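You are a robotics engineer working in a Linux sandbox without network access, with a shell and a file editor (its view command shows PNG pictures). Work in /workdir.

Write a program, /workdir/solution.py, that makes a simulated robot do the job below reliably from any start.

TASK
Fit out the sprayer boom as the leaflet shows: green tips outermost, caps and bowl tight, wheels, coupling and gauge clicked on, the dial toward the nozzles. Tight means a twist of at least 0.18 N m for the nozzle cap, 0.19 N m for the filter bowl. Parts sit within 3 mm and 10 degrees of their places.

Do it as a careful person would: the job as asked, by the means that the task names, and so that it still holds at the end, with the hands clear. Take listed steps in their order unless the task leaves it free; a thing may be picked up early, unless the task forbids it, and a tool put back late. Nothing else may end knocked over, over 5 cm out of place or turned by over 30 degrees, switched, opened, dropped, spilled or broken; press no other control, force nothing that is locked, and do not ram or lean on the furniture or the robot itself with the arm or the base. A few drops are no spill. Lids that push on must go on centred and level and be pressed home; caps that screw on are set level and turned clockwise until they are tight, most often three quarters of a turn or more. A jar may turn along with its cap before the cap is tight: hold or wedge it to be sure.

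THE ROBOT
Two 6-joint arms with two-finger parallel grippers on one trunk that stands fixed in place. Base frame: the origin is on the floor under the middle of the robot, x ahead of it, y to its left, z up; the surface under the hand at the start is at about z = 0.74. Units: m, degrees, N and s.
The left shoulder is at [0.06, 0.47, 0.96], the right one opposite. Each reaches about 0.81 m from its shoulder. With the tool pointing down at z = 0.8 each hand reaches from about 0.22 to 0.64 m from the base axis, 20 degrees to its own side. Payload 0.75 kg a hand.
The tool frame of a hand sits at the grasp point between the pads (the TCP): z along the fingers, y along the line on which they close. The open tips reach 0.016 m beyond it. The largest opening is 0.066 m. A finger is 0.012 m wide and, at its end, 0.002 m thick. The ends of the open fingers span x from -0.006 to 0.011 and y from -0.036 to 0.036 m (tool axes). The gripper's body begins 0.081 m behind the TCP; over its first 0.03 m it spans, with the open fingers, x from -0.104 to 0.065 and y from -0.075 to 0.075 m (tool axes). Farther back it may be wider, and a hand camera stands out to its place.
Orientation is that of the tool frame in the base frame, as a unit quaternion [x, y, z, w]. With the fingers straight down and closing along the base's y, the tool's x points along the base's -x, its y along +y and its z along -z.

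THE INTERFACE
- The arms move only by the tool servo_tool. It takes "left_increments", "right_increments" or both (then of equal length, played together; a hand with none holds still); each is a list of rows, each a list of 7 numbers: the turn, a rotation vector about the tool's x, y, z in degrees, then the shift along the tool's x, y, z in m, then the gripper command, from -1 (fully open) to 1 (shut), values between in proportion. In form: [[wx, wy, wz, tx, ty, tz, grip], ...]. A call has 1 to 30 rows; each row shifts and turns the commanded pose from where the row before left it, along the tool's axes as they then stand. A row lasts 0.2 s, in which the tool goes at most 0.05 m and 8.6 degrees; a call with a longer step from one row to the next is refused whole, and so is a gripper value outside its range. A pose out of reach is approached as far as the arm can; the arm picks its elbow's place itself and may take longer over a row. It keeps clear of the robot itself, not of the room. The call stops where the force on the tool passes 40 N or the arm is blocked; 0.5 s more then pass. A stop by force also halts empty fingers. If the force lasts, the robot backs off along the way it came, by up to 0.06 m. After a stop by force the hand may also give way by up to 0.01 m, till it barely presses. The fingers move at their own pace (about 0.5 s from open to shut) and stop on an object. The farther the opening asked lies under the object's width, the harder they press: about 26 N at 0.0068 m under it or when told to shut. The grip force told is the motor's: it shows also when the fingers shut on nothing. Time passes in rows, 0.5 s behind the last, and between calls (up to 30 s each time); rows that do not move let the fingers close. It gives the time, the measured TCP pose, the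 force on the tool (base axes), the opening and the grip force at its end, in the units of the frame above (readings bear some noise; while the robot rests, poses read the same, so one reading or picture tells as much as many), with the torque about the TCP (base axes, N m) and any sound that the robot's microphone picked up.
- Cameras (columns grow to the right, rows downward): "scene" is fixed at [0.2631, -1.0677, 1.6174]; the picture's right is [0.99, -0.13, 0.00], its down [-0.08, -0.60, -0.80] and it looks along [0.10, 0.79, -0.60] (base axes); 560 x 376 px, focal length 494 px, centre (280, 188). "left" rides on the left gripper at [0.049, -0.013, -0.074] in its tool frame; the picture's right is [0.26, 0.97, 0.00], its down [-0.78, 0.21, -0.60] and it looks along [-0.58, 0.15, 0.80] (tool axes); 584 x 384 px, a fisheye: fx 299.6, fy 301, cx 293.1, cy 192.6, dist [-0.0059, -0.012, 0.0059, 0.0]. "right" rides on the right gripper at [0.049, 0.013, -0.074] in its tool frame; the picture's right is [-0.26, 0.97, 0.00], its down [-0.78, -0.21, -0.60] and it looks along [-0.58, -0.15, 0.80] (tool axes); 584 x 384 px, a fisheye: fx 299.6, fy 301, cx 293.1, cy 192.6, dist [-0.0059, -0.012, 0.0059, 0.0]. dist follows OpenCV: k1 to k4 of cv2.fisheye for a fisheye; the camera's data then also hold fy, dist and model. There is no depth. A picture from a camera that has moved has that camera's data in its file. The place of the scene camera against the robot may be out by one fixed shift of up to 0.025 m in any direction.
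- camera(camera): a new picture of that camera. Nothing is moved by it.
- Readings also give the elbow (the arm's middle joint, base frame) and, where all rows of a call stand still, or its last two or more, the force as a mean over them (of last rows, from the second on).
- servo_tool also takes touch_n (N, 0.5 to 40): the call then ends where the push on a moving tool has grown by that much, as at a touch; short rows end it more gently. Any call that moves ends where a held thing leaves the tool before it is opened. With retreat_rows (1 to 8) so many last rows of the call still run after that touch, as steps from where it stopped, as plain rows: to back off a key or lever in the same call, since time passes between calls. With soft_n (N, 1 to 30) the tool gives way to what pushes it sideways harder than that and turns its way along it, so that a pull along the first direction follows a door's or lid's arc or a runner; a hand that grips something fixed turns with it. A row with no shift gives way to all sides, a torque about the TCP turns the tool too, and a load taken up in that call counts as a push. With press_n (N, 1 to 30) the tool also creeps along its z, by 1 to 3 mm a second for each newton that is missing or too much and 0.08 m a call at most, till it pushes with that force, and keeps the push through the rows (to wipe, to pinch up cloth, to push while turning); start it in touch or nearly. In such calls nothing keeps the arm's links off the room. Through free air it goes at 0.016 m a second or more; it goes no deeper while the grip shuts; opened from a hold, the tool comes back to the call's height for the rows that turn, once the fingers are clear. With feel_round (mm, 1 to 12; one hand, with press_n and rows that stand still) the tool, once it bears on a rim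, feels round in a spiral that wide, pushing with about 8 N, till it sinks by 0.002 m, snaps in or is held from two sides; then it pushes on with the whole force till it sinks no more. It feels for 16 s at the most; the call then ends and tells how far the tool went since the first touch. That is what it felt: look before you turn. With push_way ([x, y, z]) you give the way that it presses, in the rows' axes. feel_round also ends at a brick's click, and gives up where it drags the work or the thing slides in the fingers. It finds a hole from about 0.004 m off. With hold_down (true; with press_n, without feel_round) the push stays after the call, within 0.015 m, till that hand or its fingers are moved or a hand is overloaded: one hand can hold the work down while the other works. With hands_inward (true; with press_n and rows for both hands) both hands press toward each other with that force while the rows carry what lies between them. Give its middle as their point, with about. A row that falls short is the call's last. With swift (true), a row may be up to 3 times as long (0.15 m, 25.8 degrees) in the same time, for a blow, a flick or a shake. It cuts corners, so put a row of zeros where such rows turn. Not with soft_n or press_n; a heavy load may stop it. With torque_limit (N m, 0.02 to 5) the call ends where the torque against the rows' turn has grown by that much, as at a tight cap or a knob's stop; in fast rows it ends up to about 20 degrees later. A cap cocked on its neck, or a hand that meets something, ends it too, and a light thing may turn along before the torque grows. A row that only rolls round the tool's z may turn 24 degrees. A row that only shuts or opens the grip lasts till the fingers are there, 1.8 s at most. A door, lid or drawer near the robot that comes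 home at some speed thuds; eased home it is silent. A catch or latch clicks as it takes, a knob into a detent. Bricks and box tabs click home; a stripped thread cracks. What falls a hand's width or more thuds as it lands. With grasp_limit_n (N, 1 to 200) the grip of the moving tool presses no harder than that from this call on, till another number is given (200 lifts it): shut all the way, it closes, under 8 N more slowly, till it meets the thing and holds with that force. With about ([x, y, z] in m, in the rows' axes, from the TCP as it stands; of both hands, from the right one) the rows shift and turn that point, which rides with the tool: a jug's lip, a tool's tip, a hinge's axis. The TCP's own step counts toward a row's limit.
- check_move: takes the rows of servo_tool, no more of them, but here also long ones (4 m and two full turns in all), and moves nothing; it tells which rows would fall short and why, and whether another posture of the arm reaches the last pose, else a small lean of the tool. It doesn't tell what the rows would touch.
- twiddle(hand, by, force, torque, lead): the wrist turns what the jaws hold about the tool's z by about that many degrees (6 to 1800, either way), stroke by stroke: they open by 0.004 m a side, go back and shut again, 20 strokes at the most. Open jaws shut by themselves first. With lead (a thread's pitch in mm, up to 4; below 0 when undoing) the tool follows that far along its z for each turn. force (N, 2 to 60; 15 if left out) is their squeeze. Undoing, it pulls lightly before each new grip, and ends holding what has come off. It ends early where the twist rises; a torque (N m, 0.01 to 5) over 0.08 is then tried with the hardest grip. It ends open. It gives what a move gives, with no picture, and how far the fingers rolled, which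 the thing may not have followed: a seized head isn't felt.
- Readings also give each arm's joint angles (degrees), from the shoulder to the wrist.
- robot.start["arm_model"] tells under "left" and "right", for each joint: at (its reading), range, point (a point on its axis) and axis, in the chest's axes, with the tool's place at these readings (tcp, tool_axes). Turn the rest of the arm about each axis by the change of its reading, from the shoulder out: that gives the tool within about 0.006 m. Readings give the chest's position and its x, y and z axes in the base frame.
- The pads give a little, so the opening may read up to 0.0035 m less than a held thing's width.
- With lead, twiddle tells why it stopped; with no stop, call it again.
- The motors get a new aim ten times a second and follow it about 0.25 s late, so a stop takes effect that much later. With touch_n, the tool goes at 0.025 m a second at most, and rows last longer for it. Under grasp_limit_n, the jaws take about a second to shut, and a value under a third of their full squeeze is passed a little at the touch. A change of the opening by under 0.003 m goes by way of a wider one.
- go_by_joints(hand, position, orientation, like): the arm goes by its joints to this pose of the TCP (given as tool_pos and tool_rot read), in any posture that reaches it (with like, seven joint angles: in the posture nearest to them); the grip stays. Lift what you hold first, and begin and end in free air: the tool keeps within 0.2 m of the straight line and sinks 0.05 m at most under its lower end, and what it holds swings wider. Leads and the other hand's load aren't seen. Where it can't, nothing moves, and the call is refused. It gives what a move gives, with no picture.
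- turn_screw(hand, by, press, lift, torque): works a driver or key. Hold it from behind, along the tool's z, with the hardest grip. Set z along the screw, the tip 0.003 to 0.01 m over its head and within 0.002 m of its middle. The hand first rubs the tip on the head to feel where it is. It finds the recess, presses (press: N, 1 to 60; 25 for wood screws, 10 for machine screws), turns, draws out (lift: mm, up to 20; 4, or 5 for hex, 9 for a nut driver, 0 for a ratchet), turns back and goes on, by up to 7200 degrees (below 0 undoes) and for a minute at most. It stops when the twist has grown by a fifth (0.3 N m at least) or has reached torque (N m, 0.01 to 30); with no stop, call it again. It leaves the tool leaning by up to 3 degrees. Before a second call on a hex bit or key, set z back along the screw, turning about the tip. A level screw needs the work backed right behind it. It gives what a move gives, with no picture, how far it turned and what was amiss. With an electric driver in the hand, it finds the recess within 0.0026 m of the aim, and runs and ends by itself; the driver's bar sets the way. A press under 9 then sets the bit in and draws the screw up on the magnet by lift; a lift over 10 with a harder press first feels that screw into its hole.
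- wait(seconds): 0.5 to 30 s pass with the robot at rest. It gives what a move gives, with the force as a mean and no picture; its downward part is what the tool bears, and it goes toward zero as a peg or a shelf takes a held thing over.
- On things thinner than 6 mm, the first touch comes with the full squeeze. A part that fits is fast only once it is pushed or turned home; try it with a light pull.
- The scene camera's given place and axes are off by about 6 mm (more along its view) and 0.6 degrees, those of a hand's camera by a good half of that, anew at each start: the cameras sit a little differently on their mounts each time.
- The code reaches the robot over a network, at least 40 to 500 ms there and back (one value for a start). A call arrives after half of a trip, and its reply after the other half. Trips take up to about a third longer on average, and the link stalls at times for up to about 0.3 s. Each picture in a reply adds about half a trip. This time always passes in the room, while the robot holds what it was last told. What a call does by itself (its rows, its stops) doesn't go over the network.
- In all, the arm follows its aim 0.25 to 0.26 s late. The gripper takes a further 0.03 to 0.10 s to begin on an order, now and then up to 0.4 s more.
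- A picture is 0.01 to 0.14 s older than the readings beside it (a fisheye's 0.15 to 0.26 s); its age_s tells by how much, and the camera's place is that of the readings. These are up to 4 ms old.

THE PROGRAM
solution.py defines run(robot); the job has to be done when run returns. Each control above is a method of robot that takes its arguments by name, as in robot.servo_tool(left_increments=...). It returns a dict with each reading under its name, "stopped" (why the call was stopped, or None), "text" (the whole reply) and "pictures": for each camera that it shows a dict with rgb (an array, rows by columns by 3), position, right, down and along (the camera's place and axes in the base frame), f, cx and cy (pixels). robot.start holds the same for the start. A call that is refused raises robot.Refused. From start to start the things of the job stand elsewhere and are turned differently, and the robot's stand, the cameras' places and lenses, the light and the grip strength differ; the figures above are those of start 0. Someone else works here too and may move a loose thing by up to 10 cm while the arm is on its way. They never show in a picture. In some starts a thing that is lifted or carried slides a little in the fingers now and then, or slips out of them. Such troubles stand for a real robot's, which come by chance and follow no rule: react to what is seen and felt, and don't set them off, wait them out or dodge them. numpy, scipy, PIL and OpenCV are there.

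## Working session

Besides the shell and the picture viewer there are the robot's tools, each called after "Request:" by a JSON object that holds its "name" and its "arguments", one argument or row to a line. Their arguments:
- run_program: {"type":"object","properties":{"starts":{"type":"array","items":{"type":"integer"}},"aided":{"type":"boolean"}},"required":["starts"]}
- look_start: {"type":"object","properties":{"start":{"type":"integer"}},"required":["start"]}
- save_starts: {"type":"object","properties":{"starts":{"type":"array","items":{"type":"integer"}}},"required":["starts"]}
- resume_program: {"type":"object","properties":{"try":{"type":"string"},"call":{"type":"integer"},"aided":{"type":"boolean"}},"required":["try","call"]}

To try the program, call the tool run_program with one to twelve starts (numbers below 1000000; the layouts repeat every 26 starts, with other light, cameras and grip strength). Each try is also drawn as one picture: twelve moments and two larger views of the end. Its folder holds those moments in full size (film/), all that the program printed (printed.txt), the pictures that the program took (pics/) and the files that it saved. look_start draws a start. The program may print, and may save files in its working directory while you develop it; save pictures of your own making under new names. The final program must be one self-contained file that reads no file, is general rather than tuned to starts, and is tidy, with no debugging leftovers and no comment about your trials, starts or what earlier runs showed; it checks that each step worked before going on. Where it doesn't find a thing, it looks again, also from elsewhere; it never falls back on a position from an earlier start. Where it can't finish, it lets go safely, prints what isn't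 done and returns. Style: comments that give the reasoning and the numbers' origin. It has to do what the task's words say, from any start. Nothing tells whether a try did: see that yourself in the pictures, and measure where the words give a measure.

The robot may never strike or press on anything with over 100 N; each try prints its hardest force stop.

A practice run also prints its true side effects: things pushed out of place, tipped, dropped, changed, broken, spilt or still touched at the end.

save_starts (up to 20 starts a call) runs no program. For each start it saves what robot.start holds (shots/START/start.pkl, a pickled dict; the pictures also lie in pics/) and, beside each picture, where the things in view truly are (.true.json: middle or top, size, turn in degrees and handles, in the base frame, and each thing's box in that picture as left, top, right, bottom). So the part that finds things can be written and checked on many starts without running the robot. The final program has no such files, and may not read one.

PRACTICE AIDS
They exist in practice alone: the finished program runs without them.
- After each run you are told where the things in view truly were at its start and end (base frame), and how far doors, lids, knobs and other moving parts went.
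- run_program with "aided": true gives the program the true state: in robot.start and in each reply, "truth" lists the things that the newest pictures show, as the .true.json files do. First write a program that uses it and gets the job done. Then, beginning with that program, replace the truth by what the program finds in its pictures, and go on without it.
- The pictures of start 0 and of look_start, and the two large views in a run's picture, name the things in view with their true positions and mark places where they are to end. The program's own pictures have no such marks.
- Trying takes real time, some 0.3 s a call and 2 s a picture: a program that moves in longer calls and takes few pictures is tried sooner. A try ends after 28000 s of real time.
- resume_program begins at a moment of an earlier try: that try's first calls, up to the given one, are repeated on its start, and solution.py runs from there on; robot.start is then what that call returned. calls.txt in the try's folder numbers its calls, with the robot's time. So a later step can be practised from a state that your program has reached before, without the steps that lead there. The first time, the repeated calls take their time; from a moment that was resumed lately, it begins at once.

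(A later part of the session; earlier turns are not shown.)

```bash
cd /workdir; wc -l src/* exp/*; cat src/10_geometry.py src/20_models.py
```

```text
  205 src/10_geometry.py
   68 src/20_models.py
  151 src/30_vision.py
  203 src/40_arm.py
   44 exp/base0.py
   68 exp/base1.py
   19 exp/e1.py
   29 exp/e2.py
   28 exp/e3.py
   22 exp/rec.py
  837 total
import copy
import itertools

import cv2
import numpy as np
from scipy.spatial import ConvexHull
from scipy.spatial.transform import Rotation

MM = 1e-3
DEG = np.pi / 180
EX, EY, UP = np.eye(3)


# ---------------------------------------------------------------- geometry
# Poses are 4 x 4 matrices, in metres; angles are in radians.

def norm(v):
    return np.linalg.norm(v, axis=-1)


def unit(v):
    v = np.asarray(v, float)
    return v / np.maximum(norm(v), 1e-12)[..., None]


def level(v):
    """The horizontal share of a vector."""
    return np.asarray(v, float) * [1, 1, 0]


def rot(vector):
    return Rotation.from_rotvec(vector).as_matrix()


def rotvec(matrix):
    return Rotation.from_matrix(matrix[:3, :3]).as_rotvec()


def angle_between(a, b):
    return np.arccos(np.clip(unit(a) @ unit(b), -1, 1))


def swing(a, b):
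    """The shortest turn that takes direction a to direction b."""
    return rot(unit(np.cross(a, b) + 1e-12 * EX) * angle_between(a, b))


def wrap(angle, period=2 * np.pi):
    return (angle + period / 2) % period - period / 2


def frame(turn=np.eye(3), place=(0, 0, 0)):
    pose = np.eye(4)
    pose[:3, :3], pose[:3, 3] = turn, place
    return pose


def shift(offset):
    return frame(place=offset)


def inv(pose):
    return frame(pose[:3, :3].T, -pose[:3, :3].T @ pose[:3, 3])


def apply(pose, points):
    return np.asarray(points) @ pose[:3, :3].T + pose[:3, 3]


def turn_about(point, turn):
    return frame(turn, point - turn @ point)


def spread(*deviations):
    """The information matrix of independent errors with these deviations."""
    return np.diag(1 / np.square(deviations))


# ---------------------------------------------------------------- solids

def lathe(profile, at=(0, 0, 0), axis=UP):
    """Cone faces from a profile in mm.

    The profile lists (radius, height) points, up the outside and in over the
    top; a colour between them paints the faces that follow.
    """
    faces, last, colour = [], None, None
    for entry in profile:
        if len(entry) == 3:
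            colour = entry
            continue
        if last is not None:
            faces.append(("cone", np.multiply(at, MM), axis, np.multiply([*last, *entry], MM), colour))
        last = entry
    return faces


def hull(corners, colour):
    return [("hull", np.multiply(corners, MM), colour)]


def box(xs, ys, zs, colour):
    return hull(list(itertools.product(xs, ys, zs)), colour)


class Shape:
    """A rigid thing of cone faces and convex blocks, to be seen along rays."""

    SIDE_SHADE = 0.62   # a wall's brightness against a top's, lit from above

    def __init__(self, pieces, spacing):
        cones = [p[1:] for p in pieces if p[0] == "cone"]
        self.origin, self.axis, profile, colour = (
            np.array([c[i] for c in cones], float).reshape(-1, n) for i, n in enumerate((3, 3, 4, 3)))
        self.r0, self.z0, self.r1, self.z1 = profile.T
        self.length = np.hypot(self.r1 - self.r0, self.z1 - self.z0)
        # Each face is the line n_r * r + n_z * z = offset, turned round its axis.
        self.n_r, self.n_z = (self.z1 - self.z0) / self.length, (self.r0 - self.r1) / self.length
        self.offset = self.n_r * self.r0 + self.n_z * self.z0
        self.colour = colour * self._shade(self.n_z * self.axis[:, 2])
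        self.blocks = []
        edges = self._rims(spacing)
        for _, corners, paint in (p for p in pieces if p[0] == "hull"):
            edges += self._add_block(corners, paint, spacing)
        self.points, self.tangents = (np.concatenate(e) for e in zip(*edges))
        counts = np.where(abs(self.n_r) > 0.1, np.round(self.length / spacing), 0).astype(int)
        self.limb_face = np.repeat(np.arange(len(counts)), counts)
        self.limb_share = np.concatenate([(np.arange(n) + 0.5) / max(n, 1) for n in [0, *counts]])
        self.centre = (self.points.min(0) + self.points.max(0)) / 2
        self.radius = norm(self.points - self.centre).max() + spacing

    def _shade(self, upward):
        return (self.SIDE_SHADE + (1 - self.SIDE_SHADE) * np.clip(upward, 0, 1))[:, None]

    def _rims(self, spacing):
        rims = {}
        for origin, axis, *ends in zip(self.origin, self.axis, self.r0, self.z0, self.r1, self.z1):
            for r, z in (ends[:2], ends[2:]):
                turn = np.linspace(0, 2 * np.pi, int(2 * np.pi * r / spacing), endpoint=False)
                out = np.c_[np.cos(turn), np.sin(turn), 0 * turn] @ swing(UP, axis).T
                rims[(*origin, r, z)] = (origin + z * axis + r * out, np.cross(axis, out))
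        return list(rims.values())

    def _add_block(self, corners, paint, spacing):
        body = ConvexHull(corners)
        planes = np.unique(body.equations.round(8), axis=0)
        self.blocks.append((planes, np.multiply(paint, self._shade(planes[:, 2]))))
        on_plane = abs(corners @ planes[:, :3].T + planes[:, 3]) < 1e-6
        edges = []
        for i, j in itertools.combinations(range(len(corners)), 2):
            normals = planes[on_plane[i] & on_plane[j], :3]
            if len(normals) > 1 and (normals @ normals.T).min() < 0.9:
                line = corners[j] - corners[i]
                share = np.linspace(0, 1, int(norm(line) / spacing + 0.37) + 2)[1:-1, None]
                edges.append((corners[i] + share * line, unit(line) + 0 * share))
        return edges

    def cast(self, eye, rays):
        """Depth and colour of the first face that each ray from the eye meets."""
        depth, colour = np.full(len(rays), np.inf), np.zeros((len(rays), 3))
        if len(self.r0):
            start = eye - self.origin
            z, dz = (start * self.axis).sum(1), rays @ self.axis.T
            a, b, c = 1 - dz ** 2, rays @ start.T - z * dz, (start ** 2).sum(1) - z ** 2
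            k, dk, weight = self.offset - self.n_z * z, -self.n_z * dz, self.n_r ** 2 + 1e-10
            qa, qb, qc = weight * a - dk ** 2, weight * b - k * dk, weight * c - k ** 2
            ray, face = np.nonzero((qb ** 2 > qa * qc) & (qa != 0))
            qa, qb, a, b, dz = (v[ray, face] for v in (qa, qb, a, b, dz))
            found = np.full((len(rays), len(z)), np.inf)
            for sign in (-1, 1):
                t = (sign * np.sqrt(qb ** 2 - qa * qc[face]) - qb) / qa
                out = np.sqrt(abs(a * t * t + 2 * b * t + c[face])) - self.r0[face]
                up = z[face] + t * dz - self.z0[face]
                along = up * self.n_r[face] - out * self.n_z[face]
                hit = ((t > 0) & (along >= 0) & (along <= self.length[face])
                       & (abs(out * self.n_r[face] + up * self.n_z[face]) < 1e-5))
                found[ray[hit], face[hit]] = np.minimum(found[ray[hit], face[hit]], t[hit])
            depth, colour = found.min(1), self.colour[found.argmin(1)]
        for planes, paints in self.blocks:
            closing = rays @ planes[:, :3].T + 1e-12
            t = -(planes[:, :3] @ eye + planes[:, 3]) / closing
            entries = np.where(closing < 0, t, -np.inf)
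            enter, leave = entries.max(1), np.where(closing > 0, t, np.inf).min(1)
            hit = (enter > 0) & (enter < leave) & (enter < depth)
            depth[hit], colour[hit] = enter[hit], paints[entries[hit].argmax(1)]
        return depth, colour

    def edges(self, eye):
        """Points and tangents of all rims, creases and outlines, seen from the eye."""
        i, share = self.limb_face, self.limb_share
        axis, start = self.axis[i], eye - self.origin[i]
        height = (start * axis).sum(1)
        toward = start - height[:, None] * axis
        cos = (self.offset[i] - self.n_z[i] * height) / (self.n_r[i] * norm(toward) + 1e-12)
        cos, toward = np.clip(cos, -1, 1)[:, None], unit(toward)
        dr, dz = (self.r1 - self.r0)[i, None], (self.z1 - self.z0)[i, None]
        points, tangents = [self.points], [self.tangents]
        for side in (-1, 1):
            out = cos * toward + side * np.sqrt(1 - cos ** 2) * np.cross(axis, toward)
            line = dr * out + dz * axis
            points.append(self.origin[i] + self.r0[i, None] * out + self.z0[i, None] * axis + share[:, None] * line)
            tangents.append(unit(line))
        return np.concatenate(points), np.concatenate(tangents)


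# ---------------------------------------------------------------- the things
# Sizes are in mm, measured on the parts. Colours are those of a top face in a
# picture scaled so that the bench is TABLE.

TABLE, PLATE, WHITE, STEEL = (185, 185, 185), (85, 90, 100), (240, 240, 240), (290, 290, 290)
BLACK, HOLE, FINGER, BRASS, BORE = (28, 28, 29), (4, 4, 4), (42, 42, 42), (225, 180, 85), (90, 55, 15)

TABLE_Z = 0.74
PIXEL_CENTRE = 0.5      # the given centre counts from a pixel's corner

# The boom's frame: on the bench under the plate's middle, x from the nozzles
# toward the feed pipe, y toward the coupling.
PLATE_HALF = (78.5, 194.5)
NOZZLE_X, FEED_X, VALVE_X = -37, 47, 6
NOZZLE_YS, VALVE_YS = (150, 50, -50, -150), (100, -100)
FILTER_Y, SOCKET_Y, PLUG_Y = 42, -32, 165


def about(middle, half):
    return middle - half, middle + half


def boom_shape():
    pipe_z = 32.2
    pieces = box(about(0, PLATE_HALF[0]), about(0, PLATE_HALF[1]), (0, 10), PLATE)
    pieces += box((-76.3, -63.7), about(0, 42.2), (9, 10.3), WHITE)
    for x, y in [(NOZZLE_X, y) for y in (-125, -26, 26, 125)] + [(FEED_X, 122), (FEED_X, -72)]:
        pieces += box(about(x, 14.8), about(y, 6.8), (10, 44), WHITE)
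    for y in NOZZLE_YS:
        pieces += box(about(NOZZLE_X, 12.6), about(y, 11.6), (18.5, 46), BLACK)
        pieces += lathe([BLACK, (10.4, 46), (10.4, 73.4), (7.6, 73.4), HOLE, (7.6, 47), (0, 47)], (NOZZLE_X, y, 0))
    for y in VALVE_YS:
        pieces += lathe([BLACK, (0, 7.4), (11.4, 7.4), (11.4, 15.8), (9.5, 15.8), STEEL, (9.5, 179.3), BLACK,
                         (11.4, 179.3), (11.4, 187.5), (0, 187.5)], (NOZZLE_X, 0, pipe_z), np.sign(y) * EY)
        pieces += lathe([BLACK, (8.5, NOZZLE_X), (8.5, FEED_X)], (0, y, pipe_z), EX)
        pieces += box(about(VALVE_X, 12.4), about(y, 11.5), (19.2, 49.2), BLACK)
        pieces += lathe([BRASS, (8.8, 49.2), (8.8, 56.9), (3.7, 56.9), (3.7, 68.7), (2.7, 69.7), (0, 69.7)],
                        (VALVE_X, y, 0))
    pieces += lathe([BLACK, (0, -111.7), (9.3, -111.7), (9.3, PLUG_Y)], (FEED_X, 0, pipe_z), EY)
    pieces += lathe([BLACK, (22.7, 10), (22.7, 47.2), (17.5, 47.2), (17.5, 59.4), (15.5, 59.4), HOLE, (15.5, 52),
                     (10.4, 52), (10.4, 60.4), BLACK, (0, 60.4)], (FEED_X, FILTER_Y, 0))
    pieces += lathe([BRASS, (12.2, 10), (12.2, 48), (13.1, 48), (13.1, 49.8), (10.9, 51.4), (10.9, 66.2),
                     (9.9, 67.2), (6.2, 67.2), BORE, (6.2, 50), (0, 50)], (FEED_X, SOCKET_Y, 0))
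    pieces += lathe([BRASS, (12.6, 10), (12.6, 51), (6.8, 51), (6.8, 70.4), (5.3, 71.9), (0, 71.9)],
                    (FEED_X, PLUG_Y, 0))
    return Shape(pieces, 4 * MM)


BOOM = boom_shape()

# The hand's frame has the tool's axes and lies midway between the fingers'
# end edges, which are 16 mm beyond the TCP and 3.5 mm toward the camera.
HAND_IN_TOOL = shift([3.5 * MM, 0, 16 * MM])
FULL_OPENING = 66 * MM

# One finger of a shut hand: a wedge whose inner face falls back by 5.5
# degrees, on a thicker root.
FINGER_WEDGE = ([(x, y, 0) for x in (-4.93, 4.93) for y in (0, 1.76)]
                + [(x, y, -53) for x in (-23.3, 15.75) for y in (5.09, 24.89)])
FINGER_ROOT = [(x, y, z) for y in (4.5, 29)
               for x, z in ((-24, -52), (16, -52), (26, -60), (27, -76), (20, -101), (-38, -101))]


def finger_pair(corners, opening):
    return [piece for side in (1, -1)
            for piece in hull([(x, side * (y + opening / MM / 2), z) for x, y, z in corners], FINGER)]
```

```bash
cd /workdir; cat src/30_vision.py src/40_arm.py
```

```text
# ---------------------------------------------------------------- seeing

def tone(rgb):
    """Log brightness and two log colour ratios.

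    Differences of these do not change with exposure or colour cast. The
    ratios weigh more, since shade and gloss change mostly the brightness.
    """
    mix = np.array([[1 / 3, 1.0, 0.5], [1 / 3, -1.0, 0.5], [1 / 3, 0.0, -1.0]], np.float32)
    return np.log(np.asarray(rgb, np.float32) + 12) @ mix


def sample(image, pixels):
    flat = np.asarray(pixels, np.float32).reshape(-1, 2)
    padded = np.pad(flat, ((0, 1024 - len(flat) % 1024), (0, 0))).reshape(-1, 1024, 2)
    values = cv2.remap(image, padded, None, cv2.INTER_LINEAR, borderMode=cv2.BORDER_REPLICATE)
    return values.reshape(-1, *image.shape[2:])[:len(flat)].reshape(pixels.shape[:-1] + image.shape[2:])


class View:
    """A hand camera's fisheye picture and the pose from which it was taken."""

    def __init__(self, picture, pose):
        self.rgb = cv2.GaussianBlur(np.asarray(picture["rgb"], np.float32), (0, 0), 0.6)
        self.focal = np.array([picture["f"], picture["fy"]])
        self.middle = np.array([picture["cx"], picture["cy"]]) - PIXEL_CENTRE
        self.bend = [*picture["dist"][::-1], 1.0]
        self.pose = pose

    @property
    def eye(self):
        return self.pose[:3, 3]

    def moved(self, pose):
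        other = copy.copy(self)
        other.pose = pose
        return other

    def project(self, points):
        p = (points - self.eye) @ self.pose[:3, :3]
        off = np.hypot(p[..., 0], p[..., 1]) + 1e-12
        angle = np.arctan2(off, p[..., 2])
        scale = angle * np.polyval(self.bend, angle ** 2) / off
        return p[..., :2] * scale[..., None] * self.focal + self.middle

    def rays(self, pixels):
        p = (pixels - self.middle) / self.focal
        angle = bent = norm(p)
        for _ in range(3):
            angle = bent / np.polyval(self.bend, angle ** 2)
        rays = np.concatenate([unit(p) * np.sin(angle)[..., None], np.cos(angle)[..., None]], -1)
        return rays @ self.pose[:3, :3].T

    def shows(self, pixels, margin=3):
        """Inside the frame, and inside the lens's image circle of 318 px."""
        size = np.array(self.rgb.shape[1::-1])
        inside = ((pixels > margin) & (pixels < size - 1 - margin)).all(-1)
        return inside & (norm(pixels - self.middle) < 318 - margin)

    def expect(self, pixels, scene):
        """Depth and colour that the scene, a list of (shape, pose), gives these pixels."""
        rays = self.rays(pixels)
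        depth, colour = np.full(len(rays), np.inf), np.tile(np.array(TABLE, float), (len(rays), 1))
        for shape, pose in scene:
            to_centre = apply(pose, shape.centre) - self.eye
            near = np.flatnonzero(norm(np.cross(rays, to_centre)) < shape.radius)
            if len(near):
                d, c = shape.cast(apply(inv(pose), self.eye), rays[near] @ pose[:3, :3])
                nearer = d < depth[near]
                depth[near[nearer]], colour[near[nearer]] = d[nearer], c[nearer]
        return depth, colour


class Edges:
    """A shape's visible edges in one view, each with the steps of colour found across it."""

    CHOICES = 3

    def __init__(self, view, shape, pose, others, reach):
        points, tangents = shape.edges(apply(inv(pose), view.eye))
        world = apply(pose, points)
        pixels = view.project(world)
        run = view.project(apply(pose, points + 1e-4 * tangents)) - pixels
        normals = unit(run[:, ::-1] * [1, -1])
        scene = [(shape, pose), *others]
        keep = np.flatnonzero(view.shows(pixels))
        keep = keep[view.expect(pixels[keep], scene)[0] > norm(world[keep] - view.eye) - 0.5 * MM]
        before, after = (view.expect(pixels[keep] + s * normals[keep], scene)[1] for s in (-0.4, 0.4))
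        step = tone(after) - tone(before)
        clear = norm(step) > 0.25
        keep, step, paint = keep[clear], step[clear], unit(after - before)[clear]
        self.view, self.index, self.points, self.normals = view, keep, points[keep], normals[keep]

        offsets = np.arange(-reach - 2, reach + 3)
        lines = pixels[keep, None] + offsets[:, None] * self.normals[:, None]
        aside = unit(run[keep])[:, None]
        colours = sum(sample(view.rgb, lines + s * aside) for s in (-1, 0, 1)) / 3
        slope = np.einsum("nkc,nc->nk", colours[:, 2:] - colours[:, :-2], paint)
        low, peak, high = slope[:, :-2], slope[:, 1:-1], slope[:, 2:]
        seen = tone(colours[:, 4:]) - tone(colours[:, :-4])
        along = np.maximum(np.einsum("nkc,nc->nk", seen, unit(step)), 0)
        # A step counts by how much of the expected one it has, and how well its hue agrees.
        score = np.clip(1.8 * along / norm(step)[:, None] - 0.25, 0, 1) * (along / (norm(seen) + 1e-6)) ** 3
        score *= (peak > low) & (peak >= high) & (peak > 4) & view.shows(lines[:, 2:-2], 2)
        place = offsets[2:-2] + 0.5 * (high - low) / np.maximum(2 * peak - low - high, 1e-6)
        best = np.argsort(-score * (1 - 0.3 * abs(offsets[2:-2]) / reach), 1)[:, :self.CHOICES]
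        self.score = np.take_along_axis(score, best, 1)
        self.found = (np.clip(np.take_along_axis(place, best, 1), -99, 99)
                      + (pixels[keep] * self.normals).sum(1)[:, None])

    def across(self, world):
        return (self.view.project(world) * self.normals).sum(-1)

    def match(self, pose, centre, blur):
        """Each edge's miss in pixels, its weight, and its change with a turn and shift of the pose."""
        world = apply(pose, self.points)
        here = self.across(world)
        gradient = ((self.across(world + 1e-5 * np.eye(3)[:, None]) - here) / 1e-5).T
        miss = self.found - here[:, None]
        weight = self.score * np.exp(-0.5 * (miss / blur) ** 2)
        total = weight.sum(1) + 1e-12
        return (weight * miss).sum(1) / total, total / (total + 0.15), np.c_[np.cross(world - centre, gradient), gradient]


class Fit:
    """The pose at which a shape's edges lie best on those of some views.

    belief is the information on the starting pose: a turn about the shape's
    centre, then a shift, in the room's axes. share is the part of the edges
    in sight that were found, count their number.
    """

    EDGE_NOISE = 1.5    # px; more than the scatter, since neighbours err alike

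    def __init__(self, views, shape, pose, belief, reaches=(8, 3)):
        start, self.pose = pose, pose
        for reach in reaches:
            edges = [Edges(view, shape, self.pose, others, reach) for view, others in views]
            for blur in np.geomspace(0.6 * reach, max(0.8, 0.15 * reach), 7):
                centre = apply(self.pose, shape.centre)
                miss, weight, slope = map(np.concatenate, zip(*(e.match(self.pose, centre, blur) for e in edges)))
                weighted = slope.T * weight / max(blur, self.EDGE_NOISE) ** 2
                moved = np.r_[rotvec(self.pose @ inv(start)), centre - apply(start, shape.centre)]
                self.information = weighted @ slope
                change = np.linalg.solve(self.information + belief, weighted @ miss - belief @ moved)
                self.pose = shift(change[3:]) @ turn_about(centre, rot(change[:3])) @ self.pose
        self.count = weight.sum()
        self.share = self.count / (len(weight) + 5)
        self.edges = edges


# ---------------------------------------------------------------- an arm

class Trouble(Exception):
    """A step did not work out."""


DOWNWARD = np.diag([-1.0, 1.0, -1.0])


def facing(heading, lean=0.0):
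    """A hand whose camera looks along a heading, its fingers leaning that way."""
    return rot(UP * heading) @ rot(-EY * lean) @ DOWNWARD


def camera_pose(picture):
    axes = np.array([picture["right"], picture["down"], picture["along"]]).T
    return frame(Rotation.from_matrix(axes).as_matrix(), picture["position"])


def yaw_matrix(a):
    return np.array([[np.cos(a), -np.sin(a), 0], [np.sin(a), np.cos(a), 0], [0, 0, 1]])


def pitch_matrix(a):
    return np.array([[np.cos(a), 0, np.sin(a)], [0, 1, 0], [-np.sin(a), 0, np.cos(a)]])


class Arm:
    """One arm: its chain, the errors of its readings, and moves of its hand.

    The angles are: turn of the base, lean of the upper arm from upright, bend
    of the elbow from straight, then the wrist's roll, pitch and roll.
    """

    # How far each joint trails its aim through friction, from a move there and back.
    TRAIL = np.array([0.27, 0.95, 0.4, 0.2, 0.2, 0.3]) * DEG

    def __init__(self, robot, side):
        self.robot, self.side, self.reply = robot, side, robot.start
        model = robot.start["arm_model"][side]
        chest = frame(np.array(robot.start["chest axes"]).T, robot.start["chest position"])
        self.shoulder, elbow, wrist, tcp = apply(chest, [*np.array(model["point"])[[1, 3, 5]], model["tcp"]])
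        self.upper, self.fore, self.last = norm(elbow - self.shoulder), norm(wrist - elbow), norm(tcp - wrist)
        upper = elbow - self.shoulder
        lean = np.arctan2(upper @ unit(level(wrist - self.shoulder)), upper[2])
        self.lean_limit = lean + (model["range"][1][1] - model["at"][1]) * DEG
        self.tool = self.aim = self._tool_in(robot.start)
        self.given_mounts = [inv(self.tool) @ camera_pose(robot.start["pictures"][side])]
        self.mount = inv(HAND_IN_TOOL) @ self.given_mounts[0]
        self.error = np.zeros(13)       # zeros of the joints, turn and shift of the hand, height of the base
        self.touch_up = np.eye(4)       # what the newest sight of the boom adds to that, near where it was had
        self.wanted = self._angles(self.tool)
        self.trend = np.zeros(6)
        self.opening = FULL_OPENING

    # --- the chain

    def _tool_in(self, reply):
        return frame(Rotation.from_quat(reply[self.side + "_tool_rot"]).as_matrix(), reply[self.side + "_tool_pos"])

    def _chain(self, q):
        upper = yaw_matrix(q[0]) @ pitch_matrix(q[1])
        fore = upper @ pitch_matrix(q[2])
        tool = fore @ yaw_matrix(q[3]) @ pitch_matrix(q[4]) @ yaw_matrix(q[5])
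        return frame(tool, self.shoulder + self.upper * upper[:, 2] + self.fore * fore[:, 2] + self.last * tool[:, 2])

    def _angles(self, tool):
        x, y, z = tool[:3, 3] - self.last * tool[:3, 2] - self.shoulder
        cos = (x * x + y * y + z * z - self.upper ** 2 - self.fore ** 2) / (2 * self.upper * self.fore)
        base, bend = np.arctan2(y, x), np.arccos(min(1.0, max(-1.0, cos)))
        lean = np.arctan2(np.hypot(x, y), z) - np.arctan2(self.fore * np.sin(bend), self.upper + self.fore * np.cos(bend))
        w = (yaw_matrix(base) @ pitch_matrix(lean + bend)).T @ tool[:3, :3]
        return np.array([base, lean, bend, np.arctan2(w[1, 2], w[0, 2]),
                         np.arccos(min(1.0, max(-1.0, w[2, 2]))), np.arctan2(w[2, 1], -w[2, 0])])

    def hand_for(self, q, error):
        """Where the hand truly is when the joints read q."""
        return shift(UP * error[12]) @ self._chain(q + error[:6]) @ HAND_IN_TOOL @ frame(rot(error[6:9]), error[9:12])

    def angles_for(self, hand):
        """What the joints read when the hand truly is at this pose."""
        tool = hand @ inv(HAND_IN_TOOL @ frame(rot(self.error[6:9]), self.error[9:12]))
        return self._angles(shift(-UP * self.error[12]) @ inv(self.touch_up) @ tool) - self.error[:6]

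    def slack(self, hand):
        """The least angle that any joint has left at this pose; below 0 it is out of reach.

        A nearly straight elbow or wrist counts as a limit, as the arm is unsteady there.
        """
        q = self.angles_for(hand)
        return min(self.lean_limit - 1.5 * DEG - q[1], q[2] - 16 * DEG, 140 * DEG - q[2], 110 * DEG - abs(q[3]),
                   q[4] - 8 * DEG, 122 * DEG - q[4], 168 * DEG - abs(q[5]))

    def heading_to(self, point):
        return np.arctan2(point[1] - self.shoulder[1], point[0] - self.shoulder[0])

    # --- readings

    @property
    def angles(self):
        return self._angles(self.tool)

    @property
    def hand(self):
        return self.touch_up @ self.hand_for(self.angles, self.error)

    @property
    def goal(self):
        """Where the hand was last sent."""
        return self.touch_up @ self.hand_for(self.wanted, self.error)

    @property
    def width(self):
        return self.reply[self.side + "_width"]

    def fingers(self):
        pieces = finger_pair(FINGER_WEDGE, self.width) + finger_pair(FINGER_ROOT, self.width)
        return Shape(pieces, 20 * MM), self.hand

    def look(self):
        picture = self.robot.camera(camera=self.side)["pictures"][self.side]
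        given = camera_pose(picture)
        self.given_mounts.append(inv(self.tool) @ given)
        mount = np.median(self.given_mounts, axis=0)
        self.tool = given @ inv(frame(rot(rotvec(mount)), mount[:3, 3]))
        return View(picture, self.hand @ self.mount)

    def find_mount(self, views):
        """Places the camera on the hand, by where the open fingers show in its pictures."""
        roots = [(Shape(finger_pair(FINGER_ROOT, FULL_OPENING), 20 * MM), np.eye(4))]
        wedges = Shape(finger_pair(FINGER_WEDGE, FULL_OPENING), 1.5 * MM)
        fit = Fit([(view.moved(self.mount), roots) for view in views], wedges, np.eye(4),
                  spread(*[1e-6] * 3, *[6 * MM] * 3), (30, 10, 3))
        if fit.share < 0.4:
            raise Trouble(f"the {self.side} camera does not show the fingers")
        self.mount = inv(fit.pose) @ self.mount

    # --- moves

    def _send(self, rows, **options):
        """Plays rows; tells whether all of them ran."""
        grip = 1 - 2 * self.opening / FULL_OPENING
        for first in range(0, len(rows), 30):
            batch = [[*map(float, row), float(grip)] for row in rows[first:first + 30]]
            self.reply = self.robot.servo_tool(**{self.side + "_increments": batch}, **options)
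            self.tool = self._tool_in(self.reply)
            for row in batch:
                self.aim = self.aim @ frame(rot(np.multiply(row[:3], DEG)), row[3:6])
            if self.reply["stopped"]:
                self.aim, self.wanted, self.trend = self.tool, self.angles, np.zeros(6)
                return False
        return True

    def follow(self, hands, rest=0, **options):
        """Takes the hand through these poses, one a row, then rests for some rows.

        Each joint is aimed ahead by what it trails. Otherwise the joints would
        start one after the other, and a lift would begin with a 7 mm swerve.
        """
        rows, aim = [], self.aim
        for hand in hands:
            q = self.angles_for(hand)
            q[1], q[2] = min(q[1], self.lean_limit - 1.2 * DEG), max(q[2], 12 * DEG)
            self.trend = np.clip(self.trend + (q - self.wanted) / (0.05 * DEG), -1, 1)
            self.wanted = q
            end = self._chain(q + self.trend * self.TRAIL)
            turn, way = rotvec(inv(aim) @ end), end[:3, 3] - aim[:3, 3]
            count = int(max(norm(turn) / (8.4 * DEG), norm(way) / 0.049)) + 1   # a row's limits
            rows += [[*turn / count / DEG, *(aim[:3, :3] @ rot(turn * i / count)).T @ way / count]
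                     for i in range(count)]
            aim = end
        return self._send(rows + [np.zeros(6)] * rest, **options)

    def between(self, start, end, step, turn=8 * DEG):
        """Poses from one to another, with the wrist on a straight course, so that it stays in reach."""
        def describe(hand):
            lean = rotvec(swing(-UP, hand[:3, 2]))
            wrist = hand[:3, 3] - self.last * hand[:3, 2]
            q = self.angles_for(hand)
            rolled = q[0] - q[5] - q[3] * max(0.0, np.cos(q[4]))
            heading = rotvec(rot(-lean) @ hand[:3, :3] @ DOWNWARD)[2]
            return np.r_[wrist[:2], hand[2, 3], lean, rolled + wrap(heading - rolled)]

        a, b = describe(start), describe(end)
        way = max(norm((b - a)[:3]), norm((end - start)[:3, 3]))
        count = int(max(way / step, norm((b - a)[3:]) / turn)) + 1
        shares = np.arange(1, count + 1) / count
        if count > 2:       # a gentle start and finish
            shares = np.r_[0.35 / count, shares[:-1], 1 - 0.3 / count, 1]
        hands = []
        for v in a + shares[:, None] * (b - a):
            turned = rot(v[3:6]) @ facing(v[6])
            hands.append(frame(turned, v[:3] + self.last * level(turned[:, 2])))
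        return hands

    def go(self, hand, step=40 * MM, **options):
        return self.follow(self.between(self.goal, hand, step), **options)

    def set_opening(self, opening, rest=0, **options):
        self.opening = min(opening, FULL_OPENING)
        return self._send([np.zeros(6)] * (1 + rest), **options)
```

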